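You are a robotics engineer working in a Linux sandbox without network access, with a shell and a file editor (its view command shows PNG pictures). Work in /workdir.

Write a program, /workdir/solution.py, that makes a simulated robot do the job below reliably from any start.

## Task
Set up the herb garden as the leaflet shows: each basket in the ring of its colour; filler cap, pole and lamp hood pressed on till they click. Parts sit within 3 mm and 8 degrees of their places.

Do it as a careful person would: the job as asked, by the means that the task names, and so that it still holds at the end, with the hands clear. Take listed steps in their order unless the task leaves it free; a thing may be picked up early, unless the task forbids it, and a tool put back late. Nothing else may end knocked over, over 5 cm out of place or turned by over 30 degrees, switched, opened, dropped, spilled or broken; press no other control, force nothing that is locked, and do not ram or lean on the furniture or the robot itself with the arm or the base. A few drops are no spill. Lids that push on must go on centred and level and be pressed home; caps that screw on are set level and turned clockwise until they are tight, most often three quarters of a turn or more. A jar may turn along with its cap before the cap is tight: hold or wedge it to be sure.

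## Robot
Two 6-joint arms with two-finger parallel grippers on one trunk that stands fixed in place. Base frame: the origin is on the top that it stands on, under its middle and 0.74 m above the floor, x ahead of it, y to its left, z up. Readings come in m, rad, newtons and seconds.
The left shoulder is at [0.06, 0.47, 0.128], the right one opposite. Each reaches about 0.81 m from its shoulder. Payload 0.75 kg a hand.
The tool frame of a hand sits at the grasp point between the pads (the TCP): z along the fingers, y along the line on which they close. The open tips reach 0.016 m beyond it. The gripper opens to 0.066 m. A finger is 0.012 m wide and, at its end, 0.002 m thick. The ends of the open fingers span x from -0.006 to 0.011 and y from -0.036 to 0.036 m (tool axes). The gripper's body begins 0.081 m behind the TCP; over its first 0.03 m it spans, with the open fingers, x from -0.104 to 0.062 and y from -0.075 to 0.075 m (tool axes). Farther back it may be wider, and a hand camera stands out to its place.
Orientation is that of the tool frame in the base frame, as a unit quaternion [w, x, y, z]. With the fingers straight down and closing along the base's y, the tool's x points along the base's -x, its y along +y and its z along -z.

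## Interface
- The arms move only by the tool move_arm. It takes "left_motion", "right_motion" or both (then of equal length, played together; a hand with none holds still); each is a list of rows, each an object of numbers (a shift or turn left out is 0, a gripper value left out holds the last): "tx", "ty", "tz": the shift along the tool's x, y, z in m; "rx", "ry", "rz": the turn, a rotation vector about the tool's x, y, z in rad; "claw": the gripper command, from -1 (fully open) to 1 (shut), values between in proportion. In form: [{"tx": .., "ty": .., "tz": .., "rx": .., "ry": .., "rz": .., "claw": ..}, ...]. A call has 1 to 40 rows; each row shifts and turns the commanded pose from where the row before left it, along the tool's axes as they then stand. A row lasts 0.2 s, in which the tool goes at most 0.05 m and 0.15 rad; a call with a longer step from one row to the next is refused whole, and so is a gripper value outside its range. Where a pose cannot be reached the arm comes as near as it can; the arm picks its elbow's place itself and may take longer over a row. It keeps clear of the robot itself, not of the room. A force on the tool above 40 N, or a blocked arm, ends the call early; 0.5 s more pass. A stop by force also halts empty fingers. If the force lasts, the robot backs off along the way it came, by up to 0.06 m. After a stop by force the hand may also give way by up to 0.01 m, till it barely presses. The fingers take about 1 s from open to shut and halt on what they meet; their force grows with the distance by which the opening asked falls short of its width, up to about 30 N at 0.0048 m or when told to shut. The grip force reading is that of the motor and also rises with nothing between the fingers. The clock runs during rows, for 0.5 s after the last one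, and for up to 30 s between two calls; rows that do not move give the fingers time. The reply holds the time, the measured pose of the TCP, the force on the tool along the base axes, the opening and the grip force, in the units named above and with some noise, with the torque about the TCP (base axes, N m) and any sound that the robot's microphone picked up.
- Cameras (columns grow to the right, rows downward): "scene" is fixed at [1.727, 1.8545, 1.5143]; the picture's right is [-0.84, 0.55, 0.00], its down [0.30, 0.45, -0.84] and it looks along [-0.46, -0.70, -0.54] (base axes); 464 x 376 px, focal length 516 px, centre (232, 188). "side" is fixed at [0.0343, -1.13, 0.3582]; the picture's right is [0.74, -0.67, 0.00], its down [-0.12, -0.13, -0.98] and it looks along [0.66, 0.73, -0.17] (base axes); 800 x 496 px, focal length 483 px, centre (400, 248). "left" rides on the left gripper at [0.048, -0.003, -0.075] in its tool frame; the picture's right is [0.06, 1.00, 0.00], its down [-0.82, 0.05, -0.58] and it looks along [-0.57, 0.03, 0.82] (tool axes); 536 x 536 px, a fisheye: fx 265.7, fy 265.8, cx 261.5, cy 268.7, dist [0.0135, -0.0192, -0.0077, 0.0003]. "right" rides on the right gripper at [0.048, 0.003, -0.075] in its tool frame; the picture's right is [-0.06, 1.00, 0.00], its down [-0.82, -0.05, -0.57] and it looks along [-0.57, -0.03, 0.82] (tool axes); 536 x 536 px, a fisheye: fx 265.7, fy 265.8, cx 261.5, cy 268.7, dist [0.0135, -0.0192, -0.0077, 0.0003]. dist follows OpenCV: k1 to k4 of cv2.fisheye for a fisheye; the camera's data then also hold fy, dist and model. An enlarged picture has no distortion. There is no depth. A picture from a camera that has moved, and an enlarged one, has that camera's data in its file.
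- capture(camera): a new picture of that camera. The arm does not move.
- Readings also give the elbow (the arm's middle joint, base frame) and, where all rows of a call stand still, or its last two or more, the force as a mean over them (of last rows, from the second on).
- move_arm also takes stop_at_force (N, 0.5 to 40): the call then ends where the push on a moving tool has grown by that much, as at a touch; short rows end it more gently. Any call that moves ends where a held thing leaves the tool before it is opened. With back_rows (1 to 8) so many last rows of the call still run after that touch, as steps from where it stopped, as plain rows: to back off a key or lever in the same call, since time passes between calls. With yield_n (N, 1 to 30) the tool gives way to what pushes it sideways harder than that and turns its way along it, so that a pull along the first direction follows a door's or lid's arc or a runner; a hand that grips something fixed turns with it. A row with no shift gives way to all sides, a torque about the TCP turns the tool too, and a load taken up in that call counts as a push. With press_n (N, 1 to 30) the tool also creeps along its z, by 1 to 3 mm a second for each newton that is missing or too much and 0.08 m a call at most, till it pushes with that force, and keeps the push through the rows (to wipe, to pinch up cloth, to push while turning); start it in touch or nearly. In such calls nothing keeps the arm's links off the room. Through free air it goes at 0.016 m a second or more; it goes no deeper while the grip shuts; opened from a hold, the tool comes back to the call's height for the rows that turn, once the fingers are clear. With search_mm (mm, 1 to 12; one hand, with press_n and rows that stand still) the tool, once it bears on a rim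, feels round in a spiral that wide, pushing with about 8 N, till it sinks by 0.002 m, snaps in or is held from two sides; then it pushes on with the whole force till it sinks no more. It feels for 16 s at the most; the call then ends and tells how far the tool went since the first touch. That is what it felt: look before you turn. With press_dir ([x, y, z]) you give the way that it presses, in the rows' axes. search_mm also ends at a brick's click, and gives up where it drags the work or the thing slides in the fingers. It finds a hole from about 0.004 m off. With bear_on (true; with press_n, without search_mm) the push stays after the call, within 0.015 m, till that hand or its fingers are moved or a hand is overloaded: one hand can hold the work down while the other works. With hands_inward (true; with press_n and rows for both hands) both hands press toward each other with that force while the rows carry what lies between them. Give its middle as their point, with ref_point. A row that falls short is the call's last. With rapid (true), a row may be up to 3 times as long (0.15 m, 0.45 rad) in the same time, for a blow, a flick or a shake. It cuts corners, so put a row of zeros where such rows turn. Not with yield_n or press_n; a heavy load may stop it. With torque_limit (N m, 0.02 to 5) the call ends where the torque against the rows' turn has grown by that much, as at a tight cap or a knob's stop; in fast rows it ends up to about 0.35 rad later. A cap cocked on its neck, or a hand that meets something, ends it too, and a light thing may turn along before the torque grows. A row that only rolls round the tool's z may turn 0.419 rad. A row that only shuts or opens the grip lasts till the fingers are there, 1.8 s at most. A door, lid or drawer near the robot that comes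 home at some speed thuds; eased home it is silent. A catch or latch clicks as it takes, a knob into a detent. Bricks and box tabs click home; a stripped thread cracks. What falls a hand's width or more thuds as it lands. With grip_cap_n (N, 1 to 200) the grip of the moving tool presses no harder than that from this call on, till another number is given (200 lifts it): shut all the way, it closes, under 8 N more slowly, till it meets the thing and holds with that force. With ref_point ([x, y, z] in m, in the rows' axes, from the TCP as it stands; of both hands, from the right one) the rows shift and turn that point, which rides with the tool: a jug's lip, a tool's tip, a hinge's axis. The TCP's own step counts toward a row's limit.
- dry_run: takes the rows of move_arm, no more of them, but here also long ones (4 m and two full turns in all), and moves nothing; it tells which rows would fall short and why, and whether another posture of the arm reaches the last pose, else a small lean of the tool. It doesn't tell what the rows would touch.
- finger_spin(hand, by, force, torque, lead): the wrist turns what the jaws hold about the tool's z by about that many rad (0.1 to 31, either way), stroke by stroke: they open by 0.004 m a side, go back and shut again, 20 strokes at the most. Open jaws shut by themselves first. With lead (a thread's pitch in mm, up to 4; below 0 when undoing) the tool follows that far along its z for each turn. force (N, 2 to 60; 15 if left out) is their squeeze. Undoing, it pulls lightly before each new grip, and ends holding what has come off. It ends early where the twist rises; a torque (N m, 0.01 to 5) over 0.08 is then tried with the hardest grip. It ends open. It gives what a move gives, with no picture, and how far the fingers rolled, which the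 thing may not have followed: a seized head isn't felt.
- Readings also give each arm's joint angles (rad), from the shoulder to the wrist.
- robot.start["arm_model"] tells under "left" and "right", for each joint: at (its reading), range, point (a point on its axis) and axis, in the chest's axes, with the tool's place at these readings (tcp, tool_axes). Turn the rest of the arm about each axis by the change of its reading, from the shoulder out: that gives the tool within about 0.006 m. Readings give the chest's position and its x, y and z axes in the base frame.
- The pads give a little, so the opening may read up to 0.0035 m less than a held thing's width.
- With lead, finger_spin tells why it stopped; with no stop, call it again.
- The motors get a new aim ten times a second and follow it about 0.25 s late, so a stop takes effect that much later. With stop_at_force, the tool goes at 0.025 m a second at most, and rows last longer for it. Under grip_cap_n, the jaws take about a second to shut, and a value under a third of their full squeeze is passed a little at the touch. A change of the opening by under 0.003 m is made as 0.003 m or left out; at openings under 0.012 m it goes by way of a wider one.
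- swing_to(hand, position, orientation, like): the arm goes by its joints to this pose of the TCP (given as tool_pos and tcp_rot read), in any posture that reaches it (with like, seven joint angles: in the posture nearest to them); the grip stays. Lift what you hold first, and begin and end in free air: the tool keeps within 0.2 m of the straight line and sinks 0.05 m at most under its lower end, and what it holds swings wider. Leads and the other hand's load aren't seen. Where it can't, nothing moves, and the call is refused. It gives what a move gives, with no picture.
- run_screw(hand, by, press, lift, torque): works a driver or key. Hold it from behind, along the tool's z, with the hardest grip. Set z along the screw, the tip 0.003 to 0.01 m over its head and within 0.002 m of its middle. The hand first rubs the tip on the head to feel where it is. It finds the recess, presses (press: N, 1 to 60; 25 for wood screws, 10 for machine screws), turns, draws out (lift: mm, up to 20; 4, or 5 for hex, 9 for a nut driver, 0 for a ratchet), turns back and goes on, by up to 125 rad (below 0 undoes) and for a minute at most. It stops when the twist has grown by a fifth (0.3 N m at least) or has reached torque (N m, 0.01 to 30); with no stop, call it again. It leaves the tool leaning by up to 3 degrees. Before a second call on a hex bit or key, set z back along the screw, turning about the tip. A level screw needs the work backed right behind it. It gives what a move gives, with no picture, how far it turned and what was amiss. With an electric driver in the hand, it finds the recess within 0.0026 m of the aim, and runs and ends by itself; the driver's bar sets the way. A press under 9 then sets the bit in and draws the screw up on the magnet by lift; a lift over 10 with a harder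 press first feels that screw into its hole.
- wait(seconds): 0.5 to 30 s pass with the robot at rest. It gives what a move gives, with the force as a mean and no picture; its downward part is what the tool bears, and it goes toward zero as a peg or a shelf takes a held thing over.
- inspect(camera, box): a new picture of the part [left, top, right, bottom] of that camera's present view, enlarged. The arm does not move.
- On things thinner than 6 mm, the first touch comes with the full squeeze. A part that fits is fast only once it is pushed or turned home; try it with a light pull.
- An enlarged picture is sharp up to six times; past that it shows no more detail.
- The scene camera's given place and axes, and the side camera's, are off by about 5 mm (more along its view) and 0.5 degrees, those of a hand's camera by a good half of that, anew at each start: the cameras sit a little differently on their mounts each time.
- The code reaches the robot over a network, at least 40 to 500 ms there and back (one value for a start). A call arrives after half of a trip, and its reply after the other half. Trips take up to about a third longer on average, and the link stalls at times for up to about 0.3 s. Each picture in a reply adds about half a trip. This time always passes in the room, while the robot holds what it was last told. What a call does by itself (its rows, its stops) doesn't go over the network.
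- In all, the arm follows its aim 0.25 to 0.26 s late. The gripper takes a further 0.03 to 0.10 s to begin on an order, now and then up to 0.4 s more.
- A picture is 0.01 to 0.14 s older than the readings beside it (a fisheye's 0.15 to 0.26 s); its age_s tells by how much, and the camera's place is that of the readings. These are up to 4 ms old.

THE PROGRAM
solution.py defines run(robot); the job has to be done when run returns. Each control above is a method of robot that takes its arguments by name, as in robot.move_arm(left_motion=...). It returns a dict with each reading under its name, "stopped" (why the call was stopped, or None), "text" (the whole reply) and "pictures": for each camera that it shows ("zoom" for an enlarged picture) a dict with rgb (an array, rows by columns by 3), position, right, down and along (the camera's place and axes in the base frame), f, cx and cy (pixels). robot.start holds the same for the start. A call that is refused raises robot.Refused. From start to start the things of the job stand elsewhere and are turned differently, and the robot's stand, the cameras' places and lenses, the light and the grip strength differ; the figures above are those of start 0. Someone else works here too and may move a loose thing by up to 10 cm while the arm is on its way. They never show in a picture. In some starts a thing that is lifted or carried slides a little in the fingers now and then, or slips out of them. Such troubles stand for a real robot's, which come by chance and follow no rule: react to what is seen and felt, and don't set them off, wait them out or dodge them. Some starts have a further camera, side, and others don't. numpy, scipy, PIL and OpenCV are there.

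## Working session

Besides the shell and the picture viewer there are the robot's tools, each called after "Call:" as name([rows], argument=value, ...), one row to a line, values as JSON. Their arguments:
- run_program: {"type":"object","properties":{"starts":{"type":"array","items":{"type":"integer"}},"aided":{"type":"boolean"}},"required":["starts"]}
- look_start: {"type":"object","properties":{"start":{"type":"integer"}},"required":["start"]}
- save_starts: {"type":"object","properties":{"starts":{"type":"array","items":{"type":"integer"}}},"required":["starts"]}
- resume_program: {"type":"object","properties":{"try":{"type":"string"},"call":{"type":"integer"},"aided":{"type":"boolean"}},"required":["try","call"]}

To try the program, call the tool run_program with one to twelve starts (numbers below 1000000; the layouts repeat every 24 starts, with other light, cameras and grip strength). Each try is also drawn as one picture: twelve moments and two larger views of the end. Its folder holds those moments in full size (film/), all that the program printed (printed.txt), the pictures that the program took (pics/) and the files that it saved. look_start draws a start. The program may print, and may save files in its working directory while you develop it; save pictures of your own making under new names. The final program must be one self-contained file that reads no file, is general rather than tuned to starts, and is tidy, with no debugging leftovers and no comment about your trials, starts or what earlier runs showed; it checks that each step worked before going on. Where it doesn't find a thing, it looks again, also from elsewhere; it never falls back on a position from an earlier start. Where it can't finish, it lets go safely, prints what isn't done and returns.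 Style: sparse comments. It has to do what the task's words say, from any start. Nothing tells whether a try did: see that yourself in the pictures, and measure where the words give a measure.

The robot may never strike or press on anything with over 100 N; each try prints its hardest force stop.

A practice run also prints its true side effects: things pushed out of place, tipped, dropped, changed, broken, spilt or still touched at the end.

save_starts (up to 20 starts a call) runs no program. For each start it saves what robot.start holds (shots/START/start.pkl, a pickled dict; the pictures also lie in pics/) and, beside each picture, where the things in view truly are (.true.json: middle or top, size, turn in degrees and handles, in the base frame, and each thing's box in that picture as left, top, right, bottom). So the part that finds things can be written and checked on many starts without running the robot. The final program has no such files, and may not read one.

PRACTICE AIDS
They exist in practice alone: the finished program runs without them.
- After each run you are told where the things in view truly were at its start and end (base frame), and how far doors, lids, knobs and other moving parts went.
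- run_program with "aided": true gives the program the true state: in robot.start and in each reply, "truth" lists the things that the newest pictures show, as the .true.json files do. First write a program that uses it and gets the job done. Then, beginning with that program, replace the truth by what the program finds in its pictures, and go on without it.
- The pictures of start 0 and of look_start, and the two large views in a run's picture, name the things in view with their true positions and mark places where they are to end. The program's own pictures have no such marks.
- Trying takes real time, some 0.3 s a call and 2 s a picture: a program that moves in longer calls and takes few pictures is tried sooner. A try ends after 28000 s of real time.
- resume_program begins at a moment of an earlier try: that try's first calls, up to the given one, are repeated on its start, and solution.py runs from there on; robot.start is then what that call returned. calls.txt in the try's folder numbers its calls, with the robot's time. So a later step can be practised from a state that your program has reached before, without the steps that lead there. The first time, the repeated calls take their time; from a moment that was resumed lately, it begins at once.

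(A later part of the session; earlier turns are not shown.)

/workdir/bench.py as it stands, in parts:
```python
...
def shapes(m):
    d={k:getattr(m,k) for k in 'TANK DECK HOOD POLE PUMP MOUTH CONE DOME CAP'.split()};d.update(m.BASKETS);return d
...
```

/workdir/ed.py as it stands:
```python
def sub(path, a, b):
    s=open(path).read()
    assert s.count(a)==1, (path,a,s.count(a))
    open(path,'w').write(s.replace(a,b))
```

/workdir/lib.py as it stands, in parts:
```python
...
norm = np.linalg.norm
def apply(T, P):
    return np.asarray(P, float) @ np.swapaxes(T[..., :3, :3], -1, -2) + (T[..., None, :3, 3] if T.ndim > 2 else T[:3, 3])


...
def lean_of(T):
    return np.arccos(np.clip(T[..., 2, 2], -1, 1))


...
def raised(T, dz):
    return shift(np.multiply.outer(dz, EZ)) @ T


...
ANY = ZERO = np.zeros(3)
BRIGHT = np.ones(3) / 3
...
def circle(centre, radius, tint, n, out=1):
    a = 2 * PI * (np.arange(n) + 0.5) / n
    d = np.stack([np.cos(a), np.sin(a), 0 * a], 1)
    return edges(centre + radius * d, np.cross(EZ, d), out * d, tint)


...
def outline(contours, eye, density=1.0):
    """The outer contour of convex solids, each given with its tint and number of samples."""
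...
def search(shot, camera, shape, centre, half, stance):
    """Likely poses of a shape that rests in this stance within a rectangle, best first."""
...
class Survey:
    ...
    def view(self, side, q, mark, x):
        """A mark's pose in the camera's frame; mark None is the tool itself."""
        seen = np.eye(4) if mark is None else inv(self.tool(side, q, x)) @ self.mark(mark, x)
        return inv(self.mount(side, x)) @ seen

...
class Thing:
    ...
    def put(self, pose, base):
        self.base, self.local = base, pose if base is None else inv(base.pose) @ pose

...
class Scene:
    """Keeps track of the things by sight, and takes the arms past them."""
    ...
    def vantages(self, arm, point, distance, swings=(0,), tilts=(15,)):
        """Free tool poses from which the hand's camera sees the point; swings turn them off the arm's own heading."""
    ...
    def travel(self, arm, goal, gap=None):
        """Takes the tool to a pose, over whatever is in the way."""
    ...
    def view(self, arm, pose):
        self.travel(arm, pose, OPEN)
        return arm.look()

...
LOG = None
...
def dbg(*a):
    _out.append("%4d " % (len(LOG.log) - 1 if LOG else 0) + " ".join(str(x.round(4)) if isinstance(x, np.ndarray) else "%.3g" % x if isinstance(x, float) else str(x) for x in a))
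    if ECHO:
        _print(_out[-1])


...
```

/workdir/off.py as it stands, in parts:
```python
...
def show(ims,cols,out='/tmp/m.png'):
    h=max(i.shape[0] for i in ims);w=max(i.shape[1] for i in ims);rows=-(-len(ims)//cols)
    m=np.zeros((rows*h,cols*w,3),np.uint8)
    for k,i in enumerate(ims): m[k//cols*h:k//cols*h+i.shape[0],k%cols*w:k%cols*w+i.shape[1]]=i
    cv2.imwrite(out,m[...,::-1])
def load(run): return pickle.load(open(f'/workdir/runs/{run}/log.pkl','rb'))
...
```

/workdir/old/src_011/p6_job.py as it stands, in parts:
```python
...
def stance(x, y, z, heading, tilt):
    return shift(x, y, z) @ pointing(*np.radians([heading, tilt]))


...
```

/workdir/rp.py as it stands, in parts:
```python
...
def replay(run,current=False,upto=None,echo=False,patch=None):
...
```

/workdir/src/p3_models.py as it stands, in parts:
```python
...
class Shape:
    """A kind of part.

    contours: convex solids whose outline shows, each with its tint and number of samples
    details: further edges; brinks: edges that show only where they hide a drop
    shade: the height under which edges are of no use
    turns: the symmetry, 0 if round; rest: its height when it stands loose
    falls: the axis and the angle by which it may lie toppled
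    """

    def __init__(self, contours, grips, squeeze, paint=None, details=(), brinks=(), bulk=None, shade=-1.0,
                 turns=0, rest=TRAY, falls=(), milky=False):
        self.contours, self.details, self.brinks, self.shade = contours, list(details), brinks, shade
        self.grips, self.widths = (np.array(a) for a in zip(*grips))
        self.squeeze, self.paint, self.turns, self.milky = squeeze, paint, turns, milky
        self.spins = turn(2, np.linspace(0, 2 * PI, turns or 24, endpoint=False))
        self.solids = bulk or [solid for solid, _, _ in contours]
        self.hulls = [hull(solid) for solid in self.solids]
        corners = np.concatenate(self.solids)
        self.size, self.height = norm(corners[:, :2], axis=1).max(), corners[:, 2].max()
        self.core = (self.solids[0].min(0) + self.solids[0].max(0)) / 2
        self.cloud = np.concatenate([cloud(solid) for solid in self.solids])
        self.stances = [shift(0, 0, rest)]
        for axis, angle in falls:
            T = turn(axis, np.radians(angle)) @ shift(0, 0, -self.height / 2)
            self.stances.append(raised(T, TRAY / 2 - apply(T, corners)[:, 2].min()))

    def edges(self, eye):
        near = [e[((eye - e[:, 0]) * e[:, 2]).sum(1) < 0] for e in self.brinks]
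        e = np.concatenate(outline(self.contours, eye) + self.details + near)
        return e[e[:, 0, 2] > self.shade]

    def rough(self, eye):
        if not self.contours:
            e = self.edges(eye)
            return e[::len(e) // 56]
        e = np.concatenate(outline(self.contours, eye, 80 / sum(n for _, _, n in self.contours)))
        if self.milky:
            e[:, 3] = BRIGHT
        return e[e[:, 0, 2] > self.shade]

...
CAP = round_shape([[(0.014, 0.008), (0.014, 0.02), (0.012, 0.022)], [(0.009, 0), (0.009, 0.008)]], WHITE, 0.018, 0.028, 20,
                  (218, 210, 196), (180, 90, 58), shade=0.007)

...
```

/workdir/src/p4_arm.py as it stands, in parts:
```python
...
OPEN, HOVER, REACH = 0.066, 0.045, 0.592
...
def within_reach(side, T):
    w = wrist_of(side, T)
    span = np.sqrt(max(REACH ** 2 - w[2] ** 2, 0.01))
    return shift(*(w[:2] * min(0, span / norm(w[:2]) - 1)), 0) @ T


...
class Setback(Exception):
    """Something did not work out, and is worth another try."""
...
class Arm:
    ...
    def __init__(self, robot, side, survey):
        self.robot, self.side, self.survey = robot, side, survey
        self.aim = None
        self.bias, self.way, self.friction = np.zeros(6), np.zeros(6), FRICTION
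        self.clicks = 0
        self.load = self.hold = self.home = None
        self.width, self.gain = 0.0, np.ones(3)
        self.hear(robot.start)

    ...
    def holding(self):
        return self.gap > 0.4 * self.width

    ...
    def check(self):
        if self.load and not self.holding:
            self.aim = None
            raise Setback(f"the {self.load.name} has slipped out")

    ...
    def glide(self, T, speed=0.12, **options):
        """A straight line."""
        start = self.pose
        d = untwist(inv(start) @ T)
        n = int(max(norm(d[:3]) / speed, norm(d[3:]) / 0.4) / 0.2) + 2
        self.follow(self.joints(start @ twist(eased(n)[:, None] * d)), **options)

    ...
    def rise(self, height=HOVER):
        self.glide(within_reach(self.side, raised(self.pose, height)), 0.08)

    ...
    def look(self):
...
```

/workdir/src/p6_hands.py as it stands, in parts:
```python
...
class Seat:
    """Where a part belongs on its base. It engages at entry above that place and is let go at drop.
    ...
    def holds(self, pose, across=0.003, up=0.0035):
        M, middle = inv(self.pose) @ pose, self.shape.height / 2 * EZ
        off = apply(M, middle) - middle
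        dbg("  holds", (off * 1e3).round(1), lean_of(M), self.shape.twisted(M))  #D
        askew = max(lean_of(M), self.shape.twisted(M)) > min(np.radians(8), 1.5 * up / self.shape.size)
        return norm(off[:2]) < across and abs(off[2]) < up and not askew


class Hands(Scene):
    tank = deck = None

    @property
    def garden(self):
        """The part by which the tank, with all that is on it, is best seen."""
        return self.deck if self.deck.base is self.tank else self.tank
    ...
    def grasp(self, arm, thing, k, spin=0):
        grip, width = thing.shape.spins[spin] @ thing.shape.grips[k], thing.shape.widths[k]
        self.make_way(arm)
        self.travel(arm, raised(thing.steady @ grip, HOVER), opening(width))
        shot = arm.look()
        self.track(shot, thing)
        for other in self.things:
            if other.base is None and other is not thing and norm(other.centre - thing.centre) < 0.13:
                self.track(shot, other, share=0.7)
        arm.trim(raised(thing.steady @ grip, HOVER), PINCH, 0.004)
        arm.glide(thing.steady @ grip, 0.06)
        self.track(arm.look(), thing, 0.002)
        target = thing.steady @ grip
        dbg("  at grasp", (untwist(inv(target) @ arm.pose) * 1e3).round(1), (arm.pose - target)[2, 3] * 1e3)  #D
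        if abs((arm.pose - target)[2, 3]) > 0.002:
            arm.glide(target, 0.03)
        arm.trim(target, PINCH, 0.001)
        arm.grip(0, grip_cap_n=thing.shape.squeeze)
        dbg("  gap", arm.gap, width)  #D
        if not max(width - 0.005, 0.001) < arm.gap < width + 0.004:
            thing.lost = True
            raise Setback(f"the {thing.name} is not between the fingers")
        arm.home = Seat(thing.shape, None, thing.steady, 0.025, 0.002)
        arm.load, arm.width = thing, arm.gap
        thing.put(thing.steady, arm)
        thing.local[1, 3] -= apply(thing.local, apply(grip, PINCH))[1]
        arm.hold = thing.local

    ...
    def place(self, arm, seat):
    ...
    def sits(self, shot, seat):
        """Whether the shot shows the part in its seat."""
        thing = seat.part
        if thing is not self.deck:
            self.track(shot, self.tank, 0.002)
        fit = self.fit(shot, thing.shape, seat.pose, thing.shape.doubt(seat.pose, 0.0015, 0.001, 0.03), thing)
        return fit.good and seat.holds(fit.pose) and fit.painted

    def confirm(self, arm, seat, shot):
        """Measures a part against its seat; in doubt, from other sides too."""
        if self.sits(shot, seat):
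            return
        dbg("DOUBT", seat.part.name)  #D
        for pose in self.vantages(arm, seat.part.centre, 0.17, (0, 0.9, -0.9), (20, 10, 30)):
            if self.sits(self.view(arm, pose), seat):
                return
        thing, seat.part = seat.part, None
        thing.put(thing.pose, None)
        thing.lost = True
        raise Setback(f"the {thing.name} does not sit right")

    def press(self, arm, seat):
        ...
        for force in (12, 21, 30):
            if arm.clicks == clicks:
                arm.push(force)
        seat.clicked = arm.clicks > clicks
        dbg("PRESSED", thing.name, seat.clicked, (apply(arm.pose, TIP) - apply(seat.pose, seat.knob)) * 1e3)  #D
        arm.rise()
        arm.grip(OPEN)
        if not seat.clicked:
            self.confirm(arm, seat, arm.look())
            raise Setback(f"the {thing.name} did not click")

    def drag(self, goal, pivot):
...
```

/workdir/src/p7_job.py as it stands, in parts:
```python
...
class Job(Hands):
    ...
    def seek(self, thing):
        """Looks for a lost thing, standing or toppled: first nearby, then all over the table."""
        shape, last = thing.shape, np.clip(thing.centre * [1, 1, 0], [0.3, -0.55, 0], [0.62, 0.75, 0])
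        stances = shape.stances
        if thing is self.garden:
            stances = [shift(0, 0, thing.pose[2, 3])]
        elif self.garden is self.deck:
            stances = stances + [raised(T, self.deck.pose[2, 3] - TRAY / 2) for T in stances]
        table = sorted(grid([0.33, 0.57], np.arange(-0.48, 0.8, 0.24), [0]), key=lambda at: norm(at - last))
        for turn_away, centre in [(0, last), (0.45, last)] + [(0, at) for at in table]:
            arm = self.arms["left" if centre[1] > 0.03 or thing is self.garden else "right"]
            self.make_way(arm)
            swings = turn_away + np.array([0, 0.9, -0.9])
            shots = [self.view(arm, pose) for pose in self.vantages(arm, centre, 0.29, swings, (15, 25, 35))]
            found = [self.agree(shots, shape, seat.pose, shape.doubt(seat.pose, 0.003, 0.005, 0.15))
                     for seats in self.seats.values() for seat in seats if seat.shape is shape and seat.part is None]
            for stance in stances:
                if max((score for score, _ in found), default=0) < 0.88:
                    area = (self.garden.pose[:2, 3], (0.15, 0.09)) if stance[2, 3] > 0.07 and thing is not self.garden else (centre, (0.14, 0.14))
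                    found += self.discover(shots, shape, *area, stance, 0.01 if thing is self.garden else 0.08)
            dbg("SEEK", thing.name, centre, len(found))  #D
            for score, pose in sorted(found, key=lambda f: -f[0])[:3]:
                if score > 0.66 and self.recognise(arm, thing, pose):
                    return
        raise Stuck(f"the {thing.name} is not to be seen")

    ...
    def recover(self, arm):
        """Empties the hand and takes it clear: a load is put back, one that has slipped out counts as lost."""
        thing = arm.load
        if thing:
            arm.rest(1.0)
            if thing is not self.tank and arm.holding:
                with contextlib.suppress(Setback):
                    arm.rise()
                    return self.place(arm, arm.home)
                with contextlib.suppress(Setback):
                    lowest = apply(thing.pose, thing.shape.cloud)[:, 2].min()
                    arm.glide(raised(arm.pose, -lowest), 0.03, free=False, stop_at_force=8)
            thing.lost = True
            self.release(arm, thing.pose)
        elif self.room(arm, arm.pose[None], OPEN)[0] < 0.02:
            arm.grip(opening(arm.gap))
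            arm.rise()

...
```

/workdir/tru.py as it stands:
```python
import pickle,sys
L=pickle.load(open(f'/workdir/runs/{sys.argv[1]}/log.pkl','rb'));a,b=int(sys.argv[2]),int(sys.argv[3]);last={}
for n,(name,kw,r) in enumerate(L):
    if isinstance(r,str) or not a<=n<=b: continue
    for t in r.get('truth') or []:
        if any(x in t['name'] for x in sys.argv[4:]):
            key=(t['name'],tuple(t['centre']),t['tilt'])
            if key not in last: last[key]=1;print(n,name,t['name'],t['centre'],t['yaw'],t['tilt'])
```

View /tmp/m.png

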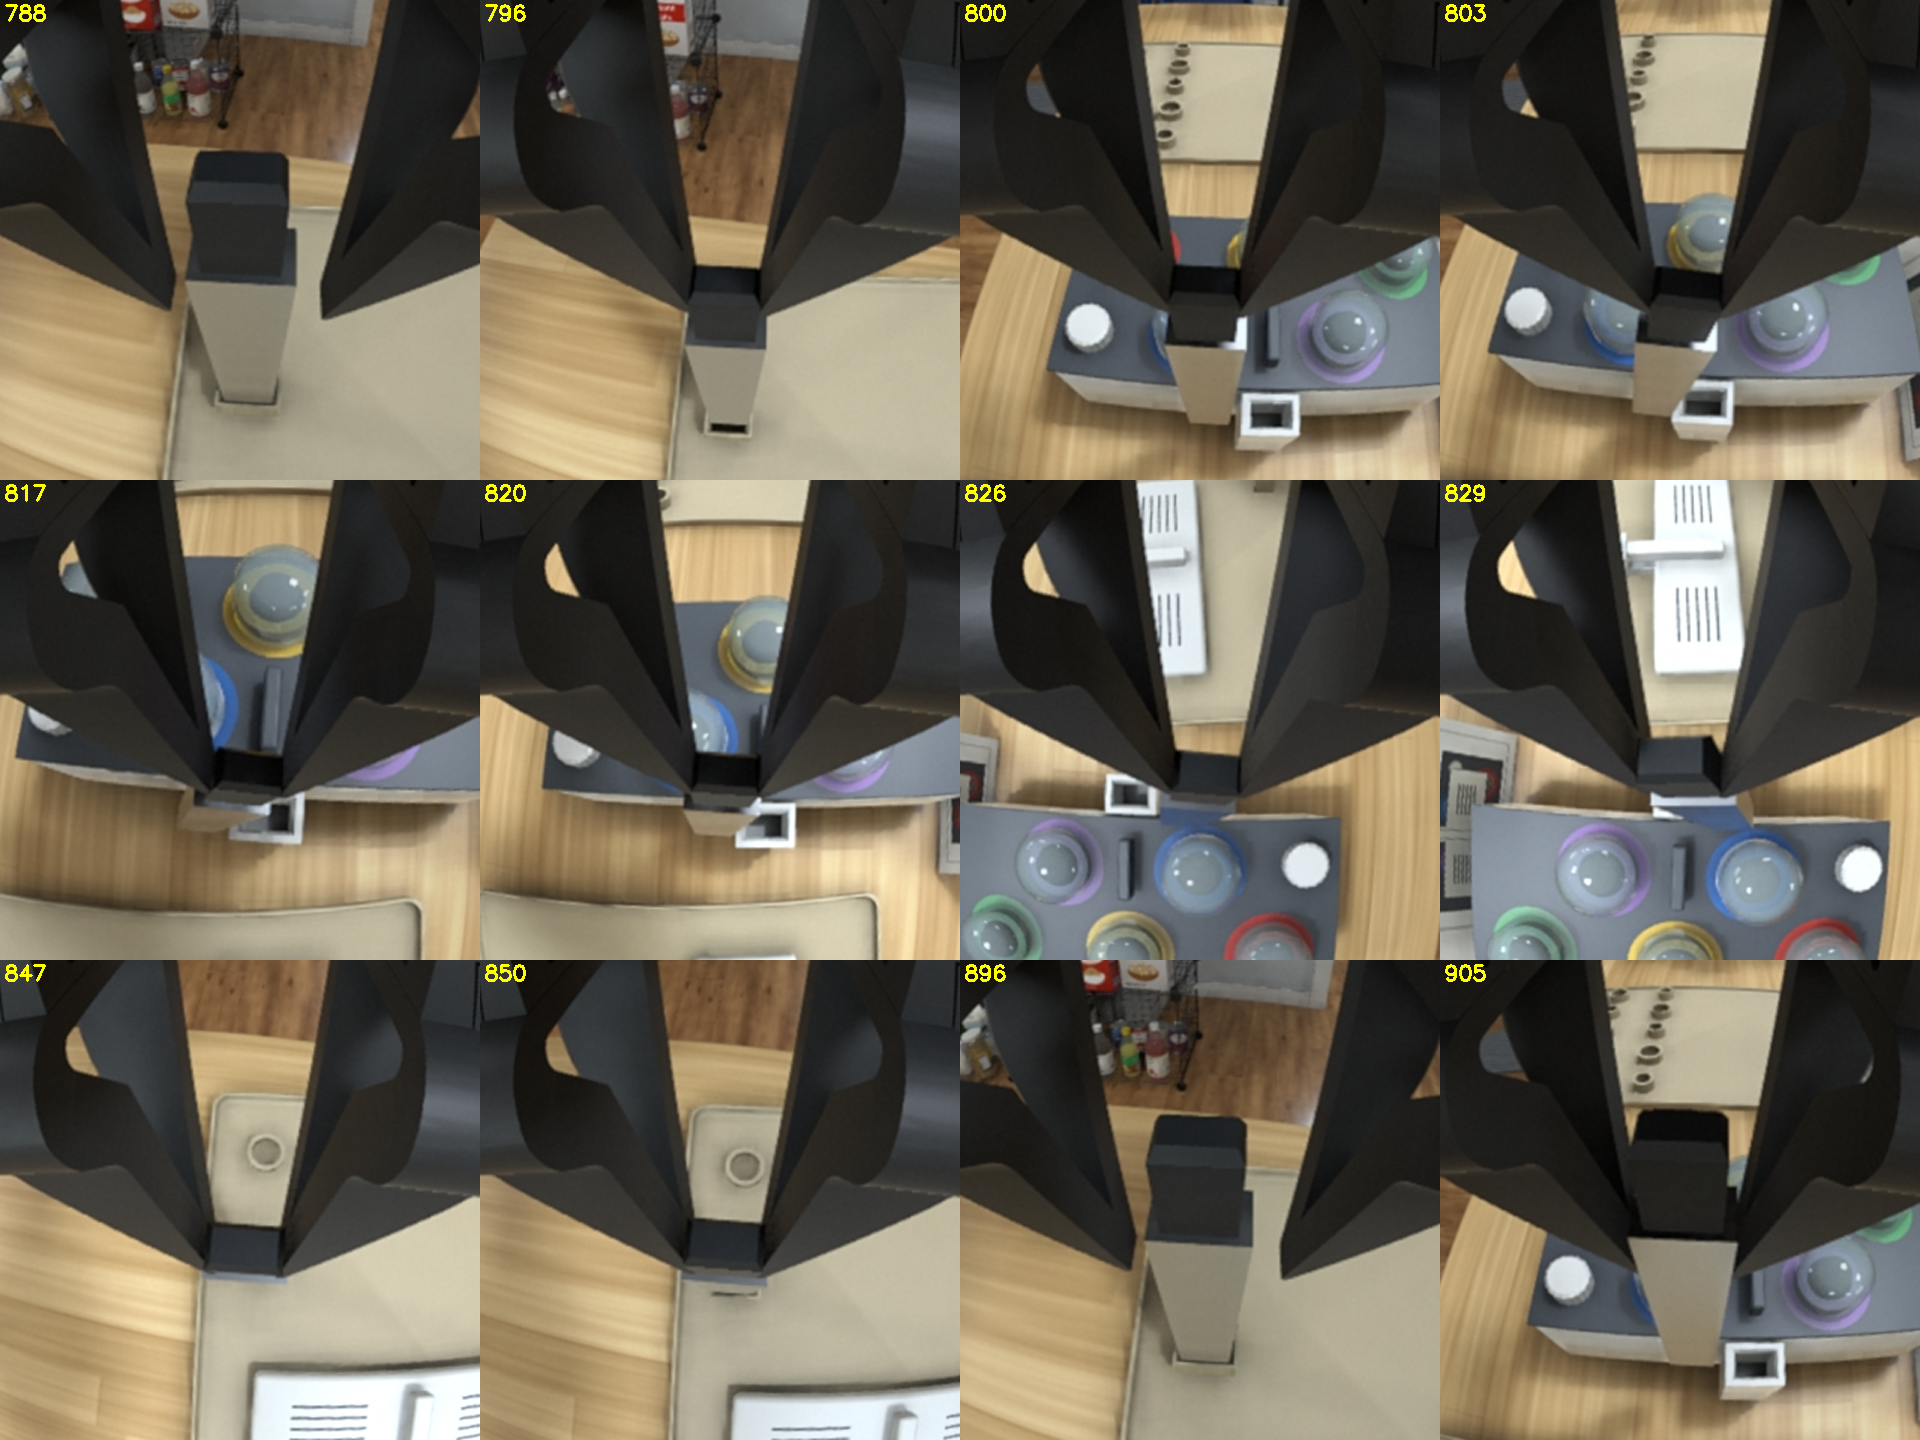

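```bash
cd /workdir && export OMP_NUM_THREADS=1; cat > a.py <<'E'
import off,glob,re,collections,numpy as np
R=collections.defaultdict(list)
for d in sorted(glob.glob('runs/01[3-6]_start*')):
    L=open(d+'/dbg.txt').read().split('\n');log=off.load(d[5:]);kind=None
    for l in L:
        m=re.search(r'carry (\w+) (.*?) \[',l)
        if m: side,kind=m.group(1),m.group(2).split()[-1]
        if ' drag ' in l: side,kind='left','tank'
        if '   gap ' in l:
            n=int(l.split()[0]);g=[];i=n
            while i<len(log):
                name,kw,r=log[i]
                if i>n and name=='move_arm' and any('claw' in row for row in kw.get(side+'_motion',[])): break
                if not isinstance(r,str) and 'clock' in r: g.append(r[side+'_finger_gap'])
                i+=1
            g=np.array(g);R[kind].append((g[0],(g-g[0]).min(),(g-g[0]).max(),d[5:],n))
for k,a in R.items():
    A=np.array([x[:3] for x in a])*1e3
    print(k,len(a),'gap',np.percentile(A[:,0],[0,50,100]).round(1),'min',np.percentile(A[:,1],[5,50]).round(1),'max',np.percentile(A[:,2],[50,95]).round(1),[(x[3],x[4],round(x[1]*1e3,1),round(x[2]*1e3,1)) for x in a if max(-x[1],x[2])>.0017])
E
python3 a.py; for x in "25 604" "29 385" "29 548" "29 785"; do set -- $x; awk -v n=$2 '$1>=n && $1<=n+14' runs/016_start$1/dbg.txt | grep -E "fit|holds|DOUBT" | grep -v "fit deck" | head -8 | cut -c1-100; echo; done
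```

```text
tank 145 gap [ 2.6  2.7 32.7] min [0. 0.] max [0.  2.8] [('013_start0', 51, np.float64(0.0), np.float64(4.1)), ('013_start1', 53, np.float64(0.0), np.float64(4.2)), ('013_start4', 52, np.float64(0.0), np.float64(2.2)), ('013_start8', 50, np.float64(0.0), np.float64(2.7)), ('013_start8', 65, np.float64(0.0), np.float64(2.4)), ('014_start10', 65, np.float64(0.0), np.float64(2.4)), ('014_start13', 65, np.float64(0.0), np.float64(3.4)), ('014_start15', 65, np.float64(0.0), np.float64(2.1)), ('014_start18', 68, np.float64(0.0), np.float64(2.1)), ('014_start20', 64, np.float64(0.0), np.float64(2.5)), ('014_start9', 81, np.float64(0.0), np.float64(2.1)), ('015_start11', 64, np.float64(0.0), np.float64(2.9)), ('015_start11', 88, np.float64(0.0), np.float64(1.8)), ('015_start14', 67, np.float64(0.0), np.float64(5.3)), ('015_start14', 91, np.float64(0.0), np.float64(2.2)), ('015_start15', 64, np.float64(0.0), np.float64(1.8)), ('015_start22', 65, np.float64(0.0), np.float64(2.8)), ('016_start25', 64, np.float64(0.0), np.float64(3.1)), ('016_start29', 66, np.float64(0.0), np.float64(5.7))]
pump 45 gap [31.  31.2 43.2] min [-0.2  0. ] max [0. 0.] [('013_start4', 65, np.float64(-31.2), np.float64(0.0)), ('014_start15', 81, np.float64(-31.2), np.float64(0.9))]
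deck 43 gap [7.1 7.3 7.5] min [-0.4  0. ] max [0.  0.1] [('013_start0', 131, np.float64(-7.4), np.float64(0.0)), ('016_start25', 185, np.float64(-7.4), np.float64(0.0))]
basket 165 gap [ 0.  38.7 39.5] min [-0.3  0. ] max [0. 0.] [('013_start2', 245, np.float64(-2.4), np.float64(0.2))]
cone 122 gap [19.6 20.1 20.5] min [-0.3  0. ] max [0. 0.] []
dome 114 gap [43.7 45.  45.6] min [-0.7  0. ] max [0.  0.8] []
cap 32 gap [26.  26.6 27. ] min [-0.3  0. ] max [0. 0.] []
pole 20 gap [20.9 21.  21.1] min [0. 0.] max [0. 0.] []
hood 22 gap [13.2 13.3 13.4] min [0. 0.] max [0. 0.] [('014_start15', 766, np.float64(-13.2), np.float64(0.0))]
 604   fit cone 0.796 0.711 [-0.2 -0.8 -0.2  8.3 -2.6  0. ]
 604   holds [-0.3 -1.  -0.2] 0.00869 0
 604   fit cone 0.792 0.667 [ 0.5 -0.1  0.  -1.8 -1.9  0. ]
 604   holds [ 0.5 -0.1  0. ] 0.00255 0
 604   fit cone 0.421 0.271 [ 0.1 -0.5 -0.1  3.1  0.6  0. ]
 604 DOUBT cone
 608   fit cone 0.81 0.583 [-0.4 -1.2 -0.9  8.1 -5.5  0. ]
 608   holds [-0.6 -1.4 -0.9] 0.0098 0

 385   fit green basket 0.747 1 [ -0.9  -0.5  -0.7 -18.2  -6.7   0. ]
 385   holds [-1.1 -0.1 -0.7] 0.0194 0
 385   fit yellow basket 0.517 1 [ 0.8  0.3  0.  -4.9 11.9 -0. ]
 385 DOUBT yellow basket
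 389   fit yellow basket 0.769 1 [ -0.1  -0.4  -0.5 -23.4  24.8   0. ]
 389   holds [ 0.4  0.1 -0.5] 0.0341 0
 389   fit red basket 0.69 0.659 [ 0.  -0.7 -0.2 -4.9  7.3  0. ]
 389   holds [ 0.2 -0.6 -0.2] 0.00878 0

 548   fit cone 0.755 0.697 [-0.6 -0.9 -0.3  9.  -3.1 -0. ]
 548   holds [-0.7 -1.1 -0.3] 0.00949 0
 548   fit cone 0.766 0.653 [-0.1 -1.1 -0.4  9.2 -2.4 -0. ]
 548   holds [-0.2 -1.3 -0.4] 0.00953 0
 548   fit cone 0.88 0.357 [ -1.5  -0.8  -0.9   4.7 -11.3  -0. ]
 548   holds [-1.8 -0.9 -0.9] 0.0123 0
 548   fit cone 0.733 0.643 [-0.4 -0.7 -0.4  4.7 -3.9  0. ]
 548   holds [-0.5 -0.8 -0.4] 0.00612 0

 785   fit dome 0.72 1 [-0.4  0.   0.7  6.9 -1.1 -0. ]
 785   holds [-0.4 -0.1  0.7] 0.00699 0
 785   fit dome 0.8 1 [ 0.3 -0.4  0.3  3.5 -7.5 -0. ]
 785   holds [ 0.2 -0.5  0.3] 0.00826 0
 785   fit dome 0.96 1 [ -0.2  -0.2  -0.4  15.2 -11.8   0. ]
 785   holds [-0.4 -0.4 -0.4] 0.0193 0
 785   fit dome 0.86 1 [-0.5  1.6 -1.2  0.1 -1.   0. ]
 785   holds [-0.5  1.6 -1.2] 0.000966 0
```

```bash
cd /workdir && export OMP_NUM_THREADS=1; cat > a.py <<'E'
from ed import sub
sub('src/p3_models.py','''    details: further edges; brinks: edges that show only where they hide a drop
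''','''    details, underside: further edges, from above and from below; brinks: edges that show only where they hide a drop
''')
sub('src/p3_models.py','details=(), brinks=(), bulk=None, shade=-1.0,','details=(), underside=(), brinks=(), bulk=None, shade=-1.0,')
sub('src/p3_models.py','''        self.contours, self.details, self.brinks, self.shade = contours, list(details), brinks, shade
''','''        self.contours, self.details, self.underside, self.brinks, self.shade = contours, details, underside, brinks, shade
''')
sub('src/p3_models.py','''        e = np.concatenate(outline(self.contours, eye) + self.details + near)
        return e[e[:, 0, 2] > self.shade]
''','''        e = np.concatenate([*outline(self.contours, eye), *near, *(self.details if eye[2] > 0 else self.underside)])
        return e[(e[:, 0, 2] > self.shade) | (eye[2] < 0)]
''')
sub('src/p3_models.py','''            e[:, 3] = BRIGHT
        return e[e[:, 0, 2] > self.shade]''','''            e[:, 3] = BRIGHT
        return e[(e[:, 0, 2] > self.shade) | (eye[2] < 0)]''')
sub('src/p3_models.py','(180, 90, 58), shade=0.007)','(180, 90, 58), shade=0.007, underside=[circle(ZERO, 0.009, ANY, 36)])')
sub('src/p4_arm.py','return self.gap > 0.4 * self.width','return self.gap > max(0.4 * self.width, self.width - 0.0035)')
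sub('src/p4_arm.py','self.load = self.hold = self.home = None','self.load = self.hold = self.home = self.taken = None')
sub('src/p4_arm.py','has slipped out','has slipped')
sub('src/p6_hands.py','''        arm.home = Seat(thing.shape, None, thing.steady, 0.025, 0.002)
''','''        arm.home, arm.taken = Seat(thing.shape, None, thing.steady, 0.025, 0.002), arm.pose
''')
sub('src/p6_hands.py','''        for pose in self.vantages(arm, seat.part.centre, 0.17, (0, 0.9, -0.9), (20, 10, 30)):
            if self.sits(self.view(arm, pose), seat):
                return
        thing, seat.part = seat.part, None
        thing.put(thing.pose, None)
        thing.lost = True
        raise Setback(f"the {thing.name} does not sit right")
''','''        ayes = 0
        for pose in self.vantages(arm, seat.part.centre, 0.17, (0, 0.9, -0.9), (20, 10, 30)):
            ayes += self.sits(self.view(arm, pose), seat)
            if ayes == 2:
                return
        seat.reject("does not sit right")
''')
sub('src/p6_hands.py','''            self.confirm(arm, seat, arm.look())
            raise Setback(f"the {thing.name} did not click")
''','''            seat.reject("did not click")
''')
sub('src/p6_hands.py','''        return norm(off[:2]) < across and abs(off[2]) < up and not askew
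''','''        return norm(off[:2]) < across and abs(off[2]) < up and not askew

    def reject(self, why):
        """The part counts as lost, so that it is looked for afresh."""
        thing, self.part = self.part, None
        thing.put(thing.pose, None)
        thing.lost = True
        raise Setback(f"the {thing.name} {why}")
''')
sub('src/p7_job.py','''            if thing is not self.tank and arm.holding:
                with contextlib.suppress(Setback):
                    arm.rise()
                    return self.place(arm, arm.home)
                with contextlib.suppress(Setback):
                    lowest = apply(thing.pose, thing.shape.cloud)[:, 2].min()
                    arm.glide(raised(arm.pose, -lowest), 0.03, free=False, stop_at_force=8)
''','''            if thing is not self.tank and arm.gap > 0.4 * arm.width:
                with contextlib.suppress(Setback):
                    arm.rise()
                    return self.place(arm, arm.home)
                arm.width = max(arm.gap, 0.004)
                with contextlib.suppress(Setback):
                    self.travel(arm, within_reach(arm.side, raised(arm.taken, HOVER)))
                    arm.glide(arm.taken, 0.03, free=False, stop_at_force=12)
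''')
sub('src/p7_job.py','''            for score, pose in sorted(found, key=lambda f: -f[0])[:3]:''','''            for score, pose in sorted(found, key=lambda f: -f[0] - 0.06 * (lean_of(f[1]) < 0.4))[:3]:''')
E
python3 a.py && python3 build.py && cat > sk.py <<'E'
"""sk.py RUN:call ... : redoes the discovery of the SEEK at that call with the current shapes"""
import rp,sys,lib,bench,numpy as np
class Done(BaseException): pass
for arg in sys.argv[1:]:
    run,calls=arg.split(':');calls=[int(c) for c in calls.split(',')]
    def patch(m):
        m.KEPT=None;m.print=lambda *a:None;names={id(v):k for k,v in bench.shapes(m).items()};old=m.Scene.discover
        def discover(self,shots,shape,centre,half,stance,lean=.01):
            n=len(m.LOG.log)-1
            if n in calls:
                r=old(self,shots,bench.shapes(lib)[names[id(shape)]],centre,half,stance,lean)
                print(run,n,'stance %.2f z %.3f'%(m.lean_of(stance),stance[2,3]),[(round(s,2),*T[:3,3].round(3).tolist(),round(float(m.lean_of(T)),2)) for s,T in r],flush=True)
            return old(self,shots,shape,centre,half,stance,lean)
        m.Scene.discover=discover
    rp.replay(run,upto=max(calls)+1,patch=patch)
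E
(python3 sk.py 016_start26:780,992 > /tmp/s1.txt 2>&1 &); python3 sk.py 016_start30:787,1012 016_start28:741 | sed 's/np.float64//g'; sleep 1; sed 's/np.float64//g' /tmp/s1.txt
```

```text
016_start30 787 stance 0.00 z 0.004 [((0.84), 0.618, 0.514, 0.002, 0.09)]
016_start30 787 stance 3.14 z 0.024 [((0.67), 0.616, 0.514, 0.03, 3.09)]
016_start30 1012 stance 0.00 z 0.004 []
016_start30 1012 stance 3.14 z 0.024 []
016_start30 1012 stance 1.57 z 0.016 []
016_start30 1012 stance 1.01 z 0.010 []
016_start30 1012 stance 0.00 z 0.081 [((0.85), 0.556, 0.154, 0.072, 0.03)]
016_start30 1012 stance 3.14 z 0.101 [((0.75), 0.556, 0.154, 0.1, 3.1)]
016_start28 741 stance 0.00 z 0.004 [((0.75), 0.617, 0.538, 0.005, 0.06)]
016_start28 741 stance 3.14 z 0.024 []
016_start28 741 stance 1.57 z 0.016 [((0.76), 0.615, 0.523, 0.024, 1.59)]
016_start28 741 stance 1.01 z 0.010 [((0.96), 0.619, 0.547, 0.013, 0.91)]
016_start26 780 stance 0.00 z 0.004 [((0.83), 0.626, 0.518, 0.002, 0.32)]
016_start26 780 stance 3.14 z 0.024 [((0.7), 0.62, 0.52, 0.031, 3.02)]
016_start26 992 stance 0.00 z 0.004 []
016_start26 992 stance 3.14 z 0.024 []
016_start26 992 stance 1.57 z 0.016 []
016_start26 992 stance 1.01 z 0.010 [((0.67), 0.456, 0.309, 0.013, 1.1)]
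016_start26 992 stance 0.00 z 0.081 []
016_start26 992 stance 3.14 z 0.101 [((0.87), 0.557, 0.153, 0.101, 3.08)]
```

```bash
cd /workdir && export OMP_NUM_THREADS=1; python3 tru.py 016_start24 0 200 pump | awk '{print $1,$2,$5,$6,$7,$8,$9}' | head -30; grep -E "carry left pump" runs/016_start2[46]/dbg.txt; ls start0/pics pics | head -30
```

```text
0 start [0.5, 0.461, 0.025] -176.0 0
80 move_arm [0.499, 0.461, 0.025] -176.0 0
81 move_arm [0.499, 0.46, 0.068] -176.0 1
84 swing_to [0.499, 0.459, 0.069] -176.0 1
85 move_arm [0.499, 0.458, 0.108] -176.0 1
86 move_arm [0.461, 0.096, 0.172] -3.0 2
87 move_arm [0.46, 0.096, 0.127] -2.0 2
88 wait [0.46, 0.097, 0.127] -2.0 2
90 move_arm [0.461, 0.097, 0.046] -3.0 0
91 wait [0.461, 0.098, 0.044] -3.0 0
93 move_arm [0.461, 0.098, 0.041] -3.0 0
94 move_arm [0.461, 0.098, 0.04] -3.0 0
95 move_arm [0.462, 0.097, 0.038] -3.0 0
96 move_arm [0.462, 0.097, 0.027] -3.0 0
97 wait [0.461, 0.097, 0.027] -3.0 0
99 move_arm [0.461, 0.097, 0.025] -3.0 0
111 move_arm [0.461, 0.098, 0.025] -3.0 0
112 move_arm [0.46, 0.03, 0.025] 3.0 0
113 move_arm [0.46, 0.029, 0.025] 2.0 0
runs/016_start24/dbg.txt:  72 carry left pump [0.4992 0.4587 0.0028] 0.0552 grip 42 to [0.4606 0.0922 0.004 ]
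runs/016_start26/dbg.txt:  88 carry left pump [0.5229 0.4475 0.0034] 0.0279 grip 42 to [0.4635 0.0914 0.0041]
pics:

start0/pics:
000_left.json
000_left.png
000_right.json
000_right.png
000_scene.json
000_scene.png
000_side.json
000_side.png
```

```bash
cd /workdir && export OMP_NUM_THREADS=1; cat > a.py <<'E'
import off,glob,re,sys
from off import np,cv2
ims=[]
for d in sorted(glob.glob('runs/016_start*'))+sorted(glob.glob('runs/014_start*'))[:4]:
    L=open(d+'/dbg.txt').read().split('\n');log=off.load(d[5:])
    n=[int(l.split()[0]) for l in L if 'fit pump' in l][0]
    r=log[n][2];t=[t for t in r['truth'] if 'pump' in t['name']][0]
    p=list(r['pictures'].values())[0];im=cv2.imdecode(p['rgb'],1)[::-1,::-1]
    im=cv2.resize((255*(im[230:430,168:368]/255.)**.55).astype(np.uint8),(400,400),interpolation=cv2.INTER_CUBIC);cv2.putText(im,'%s yaw %d'%(d[-2:],t['yaw']),(4,20),0,.7,(255,255,0),2);ims.append(im)
    print(d,t['yaw'],[x['yaw'] for x in log[-2][2].get('truth',[]) if 'pump' in x['name']], t['size'], t.get('handles'))
off.show(ims,4)
E
python3 a.py
```

```text
runs/016_start24 -176.0 [-1.0] [0.044, 0.032, 0.042] None
runs/016_start25 86.0 [0.0] [0.044, 0.032, 0.042] None
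runs/016_start26 175.0 [0.0] [0.044, 0.032, 0.042] None
runs/016_start27 88.0 [1.0] [0.044, 0.032, 0.042] None
runs/016_start28 87.0 [0.0] [0.044, 0.032, 0.042] None
runs/016_start29 95.0 [-1.0] [0.044, 0.032, 0.042] None
runs/016_start30 86.0 [-1.0] [0.044, 0.032, 0.042] None
runs/016_start31 95.0 [1.0] [0.044, 0.032, 0.042] None
runs/014_start10 88.0 [0.0] [0.044, 0.032, 0.042] None
runs/014_start12 93.0 [0.0] [0.044, 0.032, 0.042] None
runs/014_start13 66.0 [179.0] [0.044, 0.032, 0.042] NoneTraceback (most recent call last):
  File "/workdir/a.py", line 6, in <module>
    n=[int(l.split()[0]) for l in L if 'fit pump' in l][0]
      ~~~~~~~~~~~~~~~~~~~~~~~~~~~~~~~~~~~~~~~~~~~~~~~~~^^^
IndexError: list index out of range
```

View /tmp/m.png

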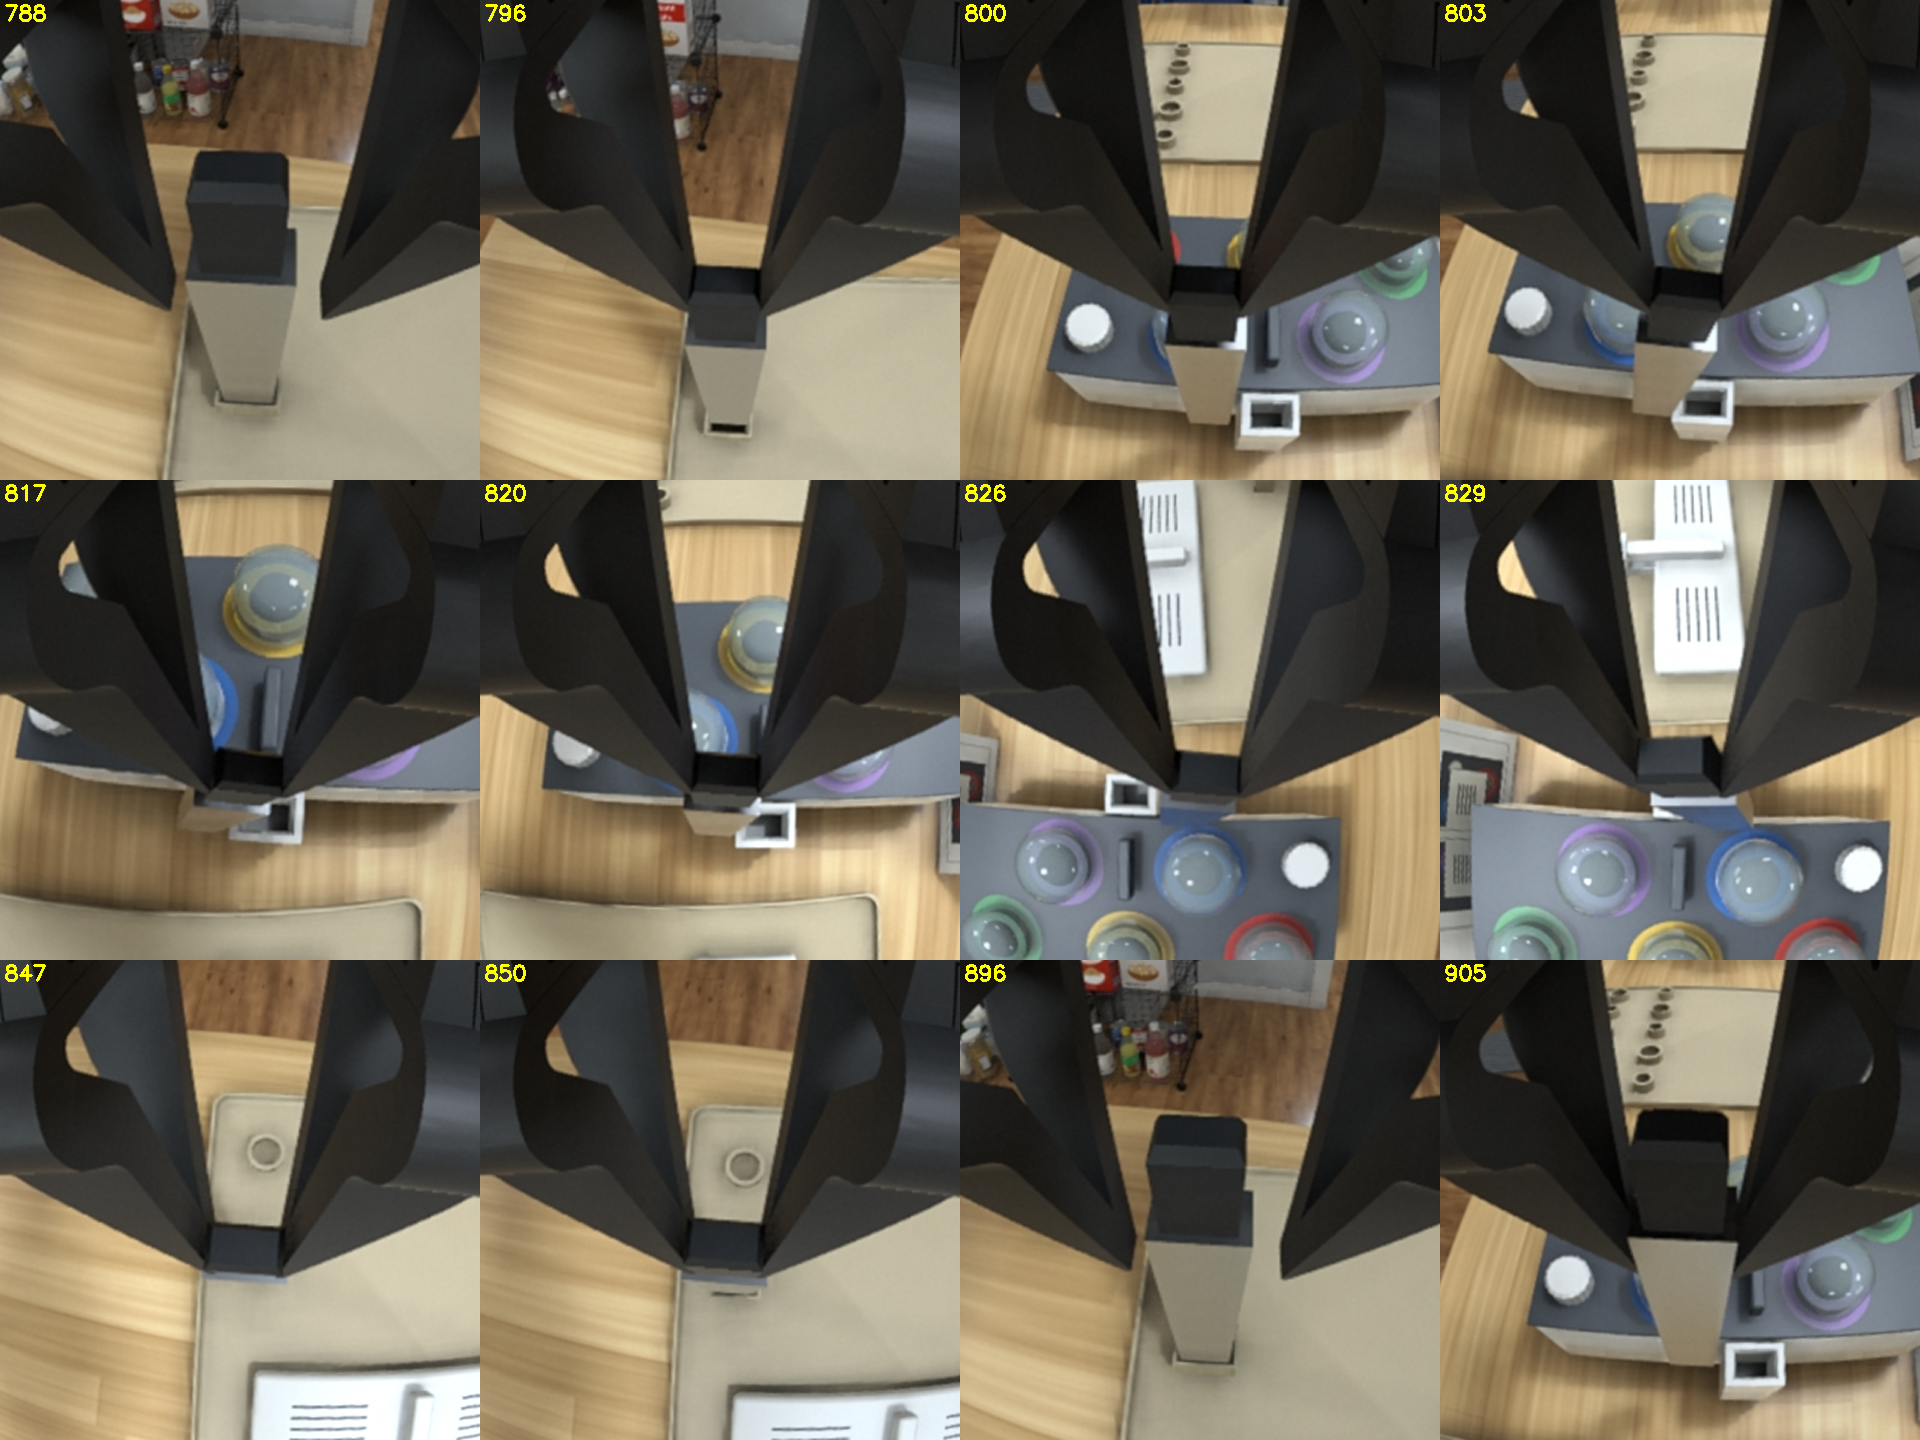

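```bash
cd /workdir && export OMP_NUM_THREADS=1; cat > a.py <<'E'
import off,glob,re,sys
from off import np,cv2
ims=[]
for d in sorted(glob.glob('runs/01[346]_start*')):
    L=open(d+'/dbg.txt').read().split('\n');log=off.load(d[5:])
    ns=[int(l.split()[0]) for l in L if 'fit pump' in l]
    if not ns: continue
    r=log[ns[0]][2];t=[t for t in r['truth'] if 'pump' in t['name']][0]
    end=[x['yaw'] for x in log[-2][2].get('truth',[]) if 'pump' in x['name']]
    print(d[5:],t['yaw'],end,end='; ')
    if len(ims)<8 and (abs(t['yaw']-90)>20 or d[-3:] in('t25','t27')):
        p=list(r['pictures'].values())[0];im=cv2.imdecode(p['rgb'],1)[::-1,::-1]
        im=cv2.resize((255*(im[290:450,188:348]/255.)**.5).astype(np.uint8),(400,400),interpolation=cv2.INTER_CUBIC);cv2.putText(im,'%s yaw %d'%(d[-2:],t['yaw']),(4,20),0,.7,(255,255,0),2);ims.append(im)
off.show(ims,4)
E
python3 a.py
```

```text
013_start0 -176.0 [179.0]; 013_start1 86.0 [3.0]; 013_start2 175.0 [2.0]; 013_start3 88.0 [2.0]; 013_start4 87.0 [1.0]; 013_start6 86.0 [3.0]; 013_start7 95.0 [2.0]; 013_start8 91.0 [3.0]; 014_start10 88.0 [0.0]; 014_start12 93.0 [0.0]; 014_start13 66.0 [179.0]; 014_start15 -139.0 [-140.0]; 014_start16 151.0 [-1.0]; 014_start17 -159.0 [0.0]; 014_start18 94.0 [2.0]; 014_start19 -175.0 [-180.0]; 014_start20 87.0 [-1.0]; 014_start21 -151.0 [-1.0]; 014_start9 -3.0 [-1.0]; 016_start24 -176.0 [-1.0]; 016_start25 86.0 [0.0]; 016_start26 175.0 [0.0]; 016_start27 88.0 [1.0]; 016_start28 87.0 [0.0]; 016_start29 95.0 [-1.0]; 016_start30 86.0 [-1.0]; 016_start31 95.0 [1.0]; 
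```

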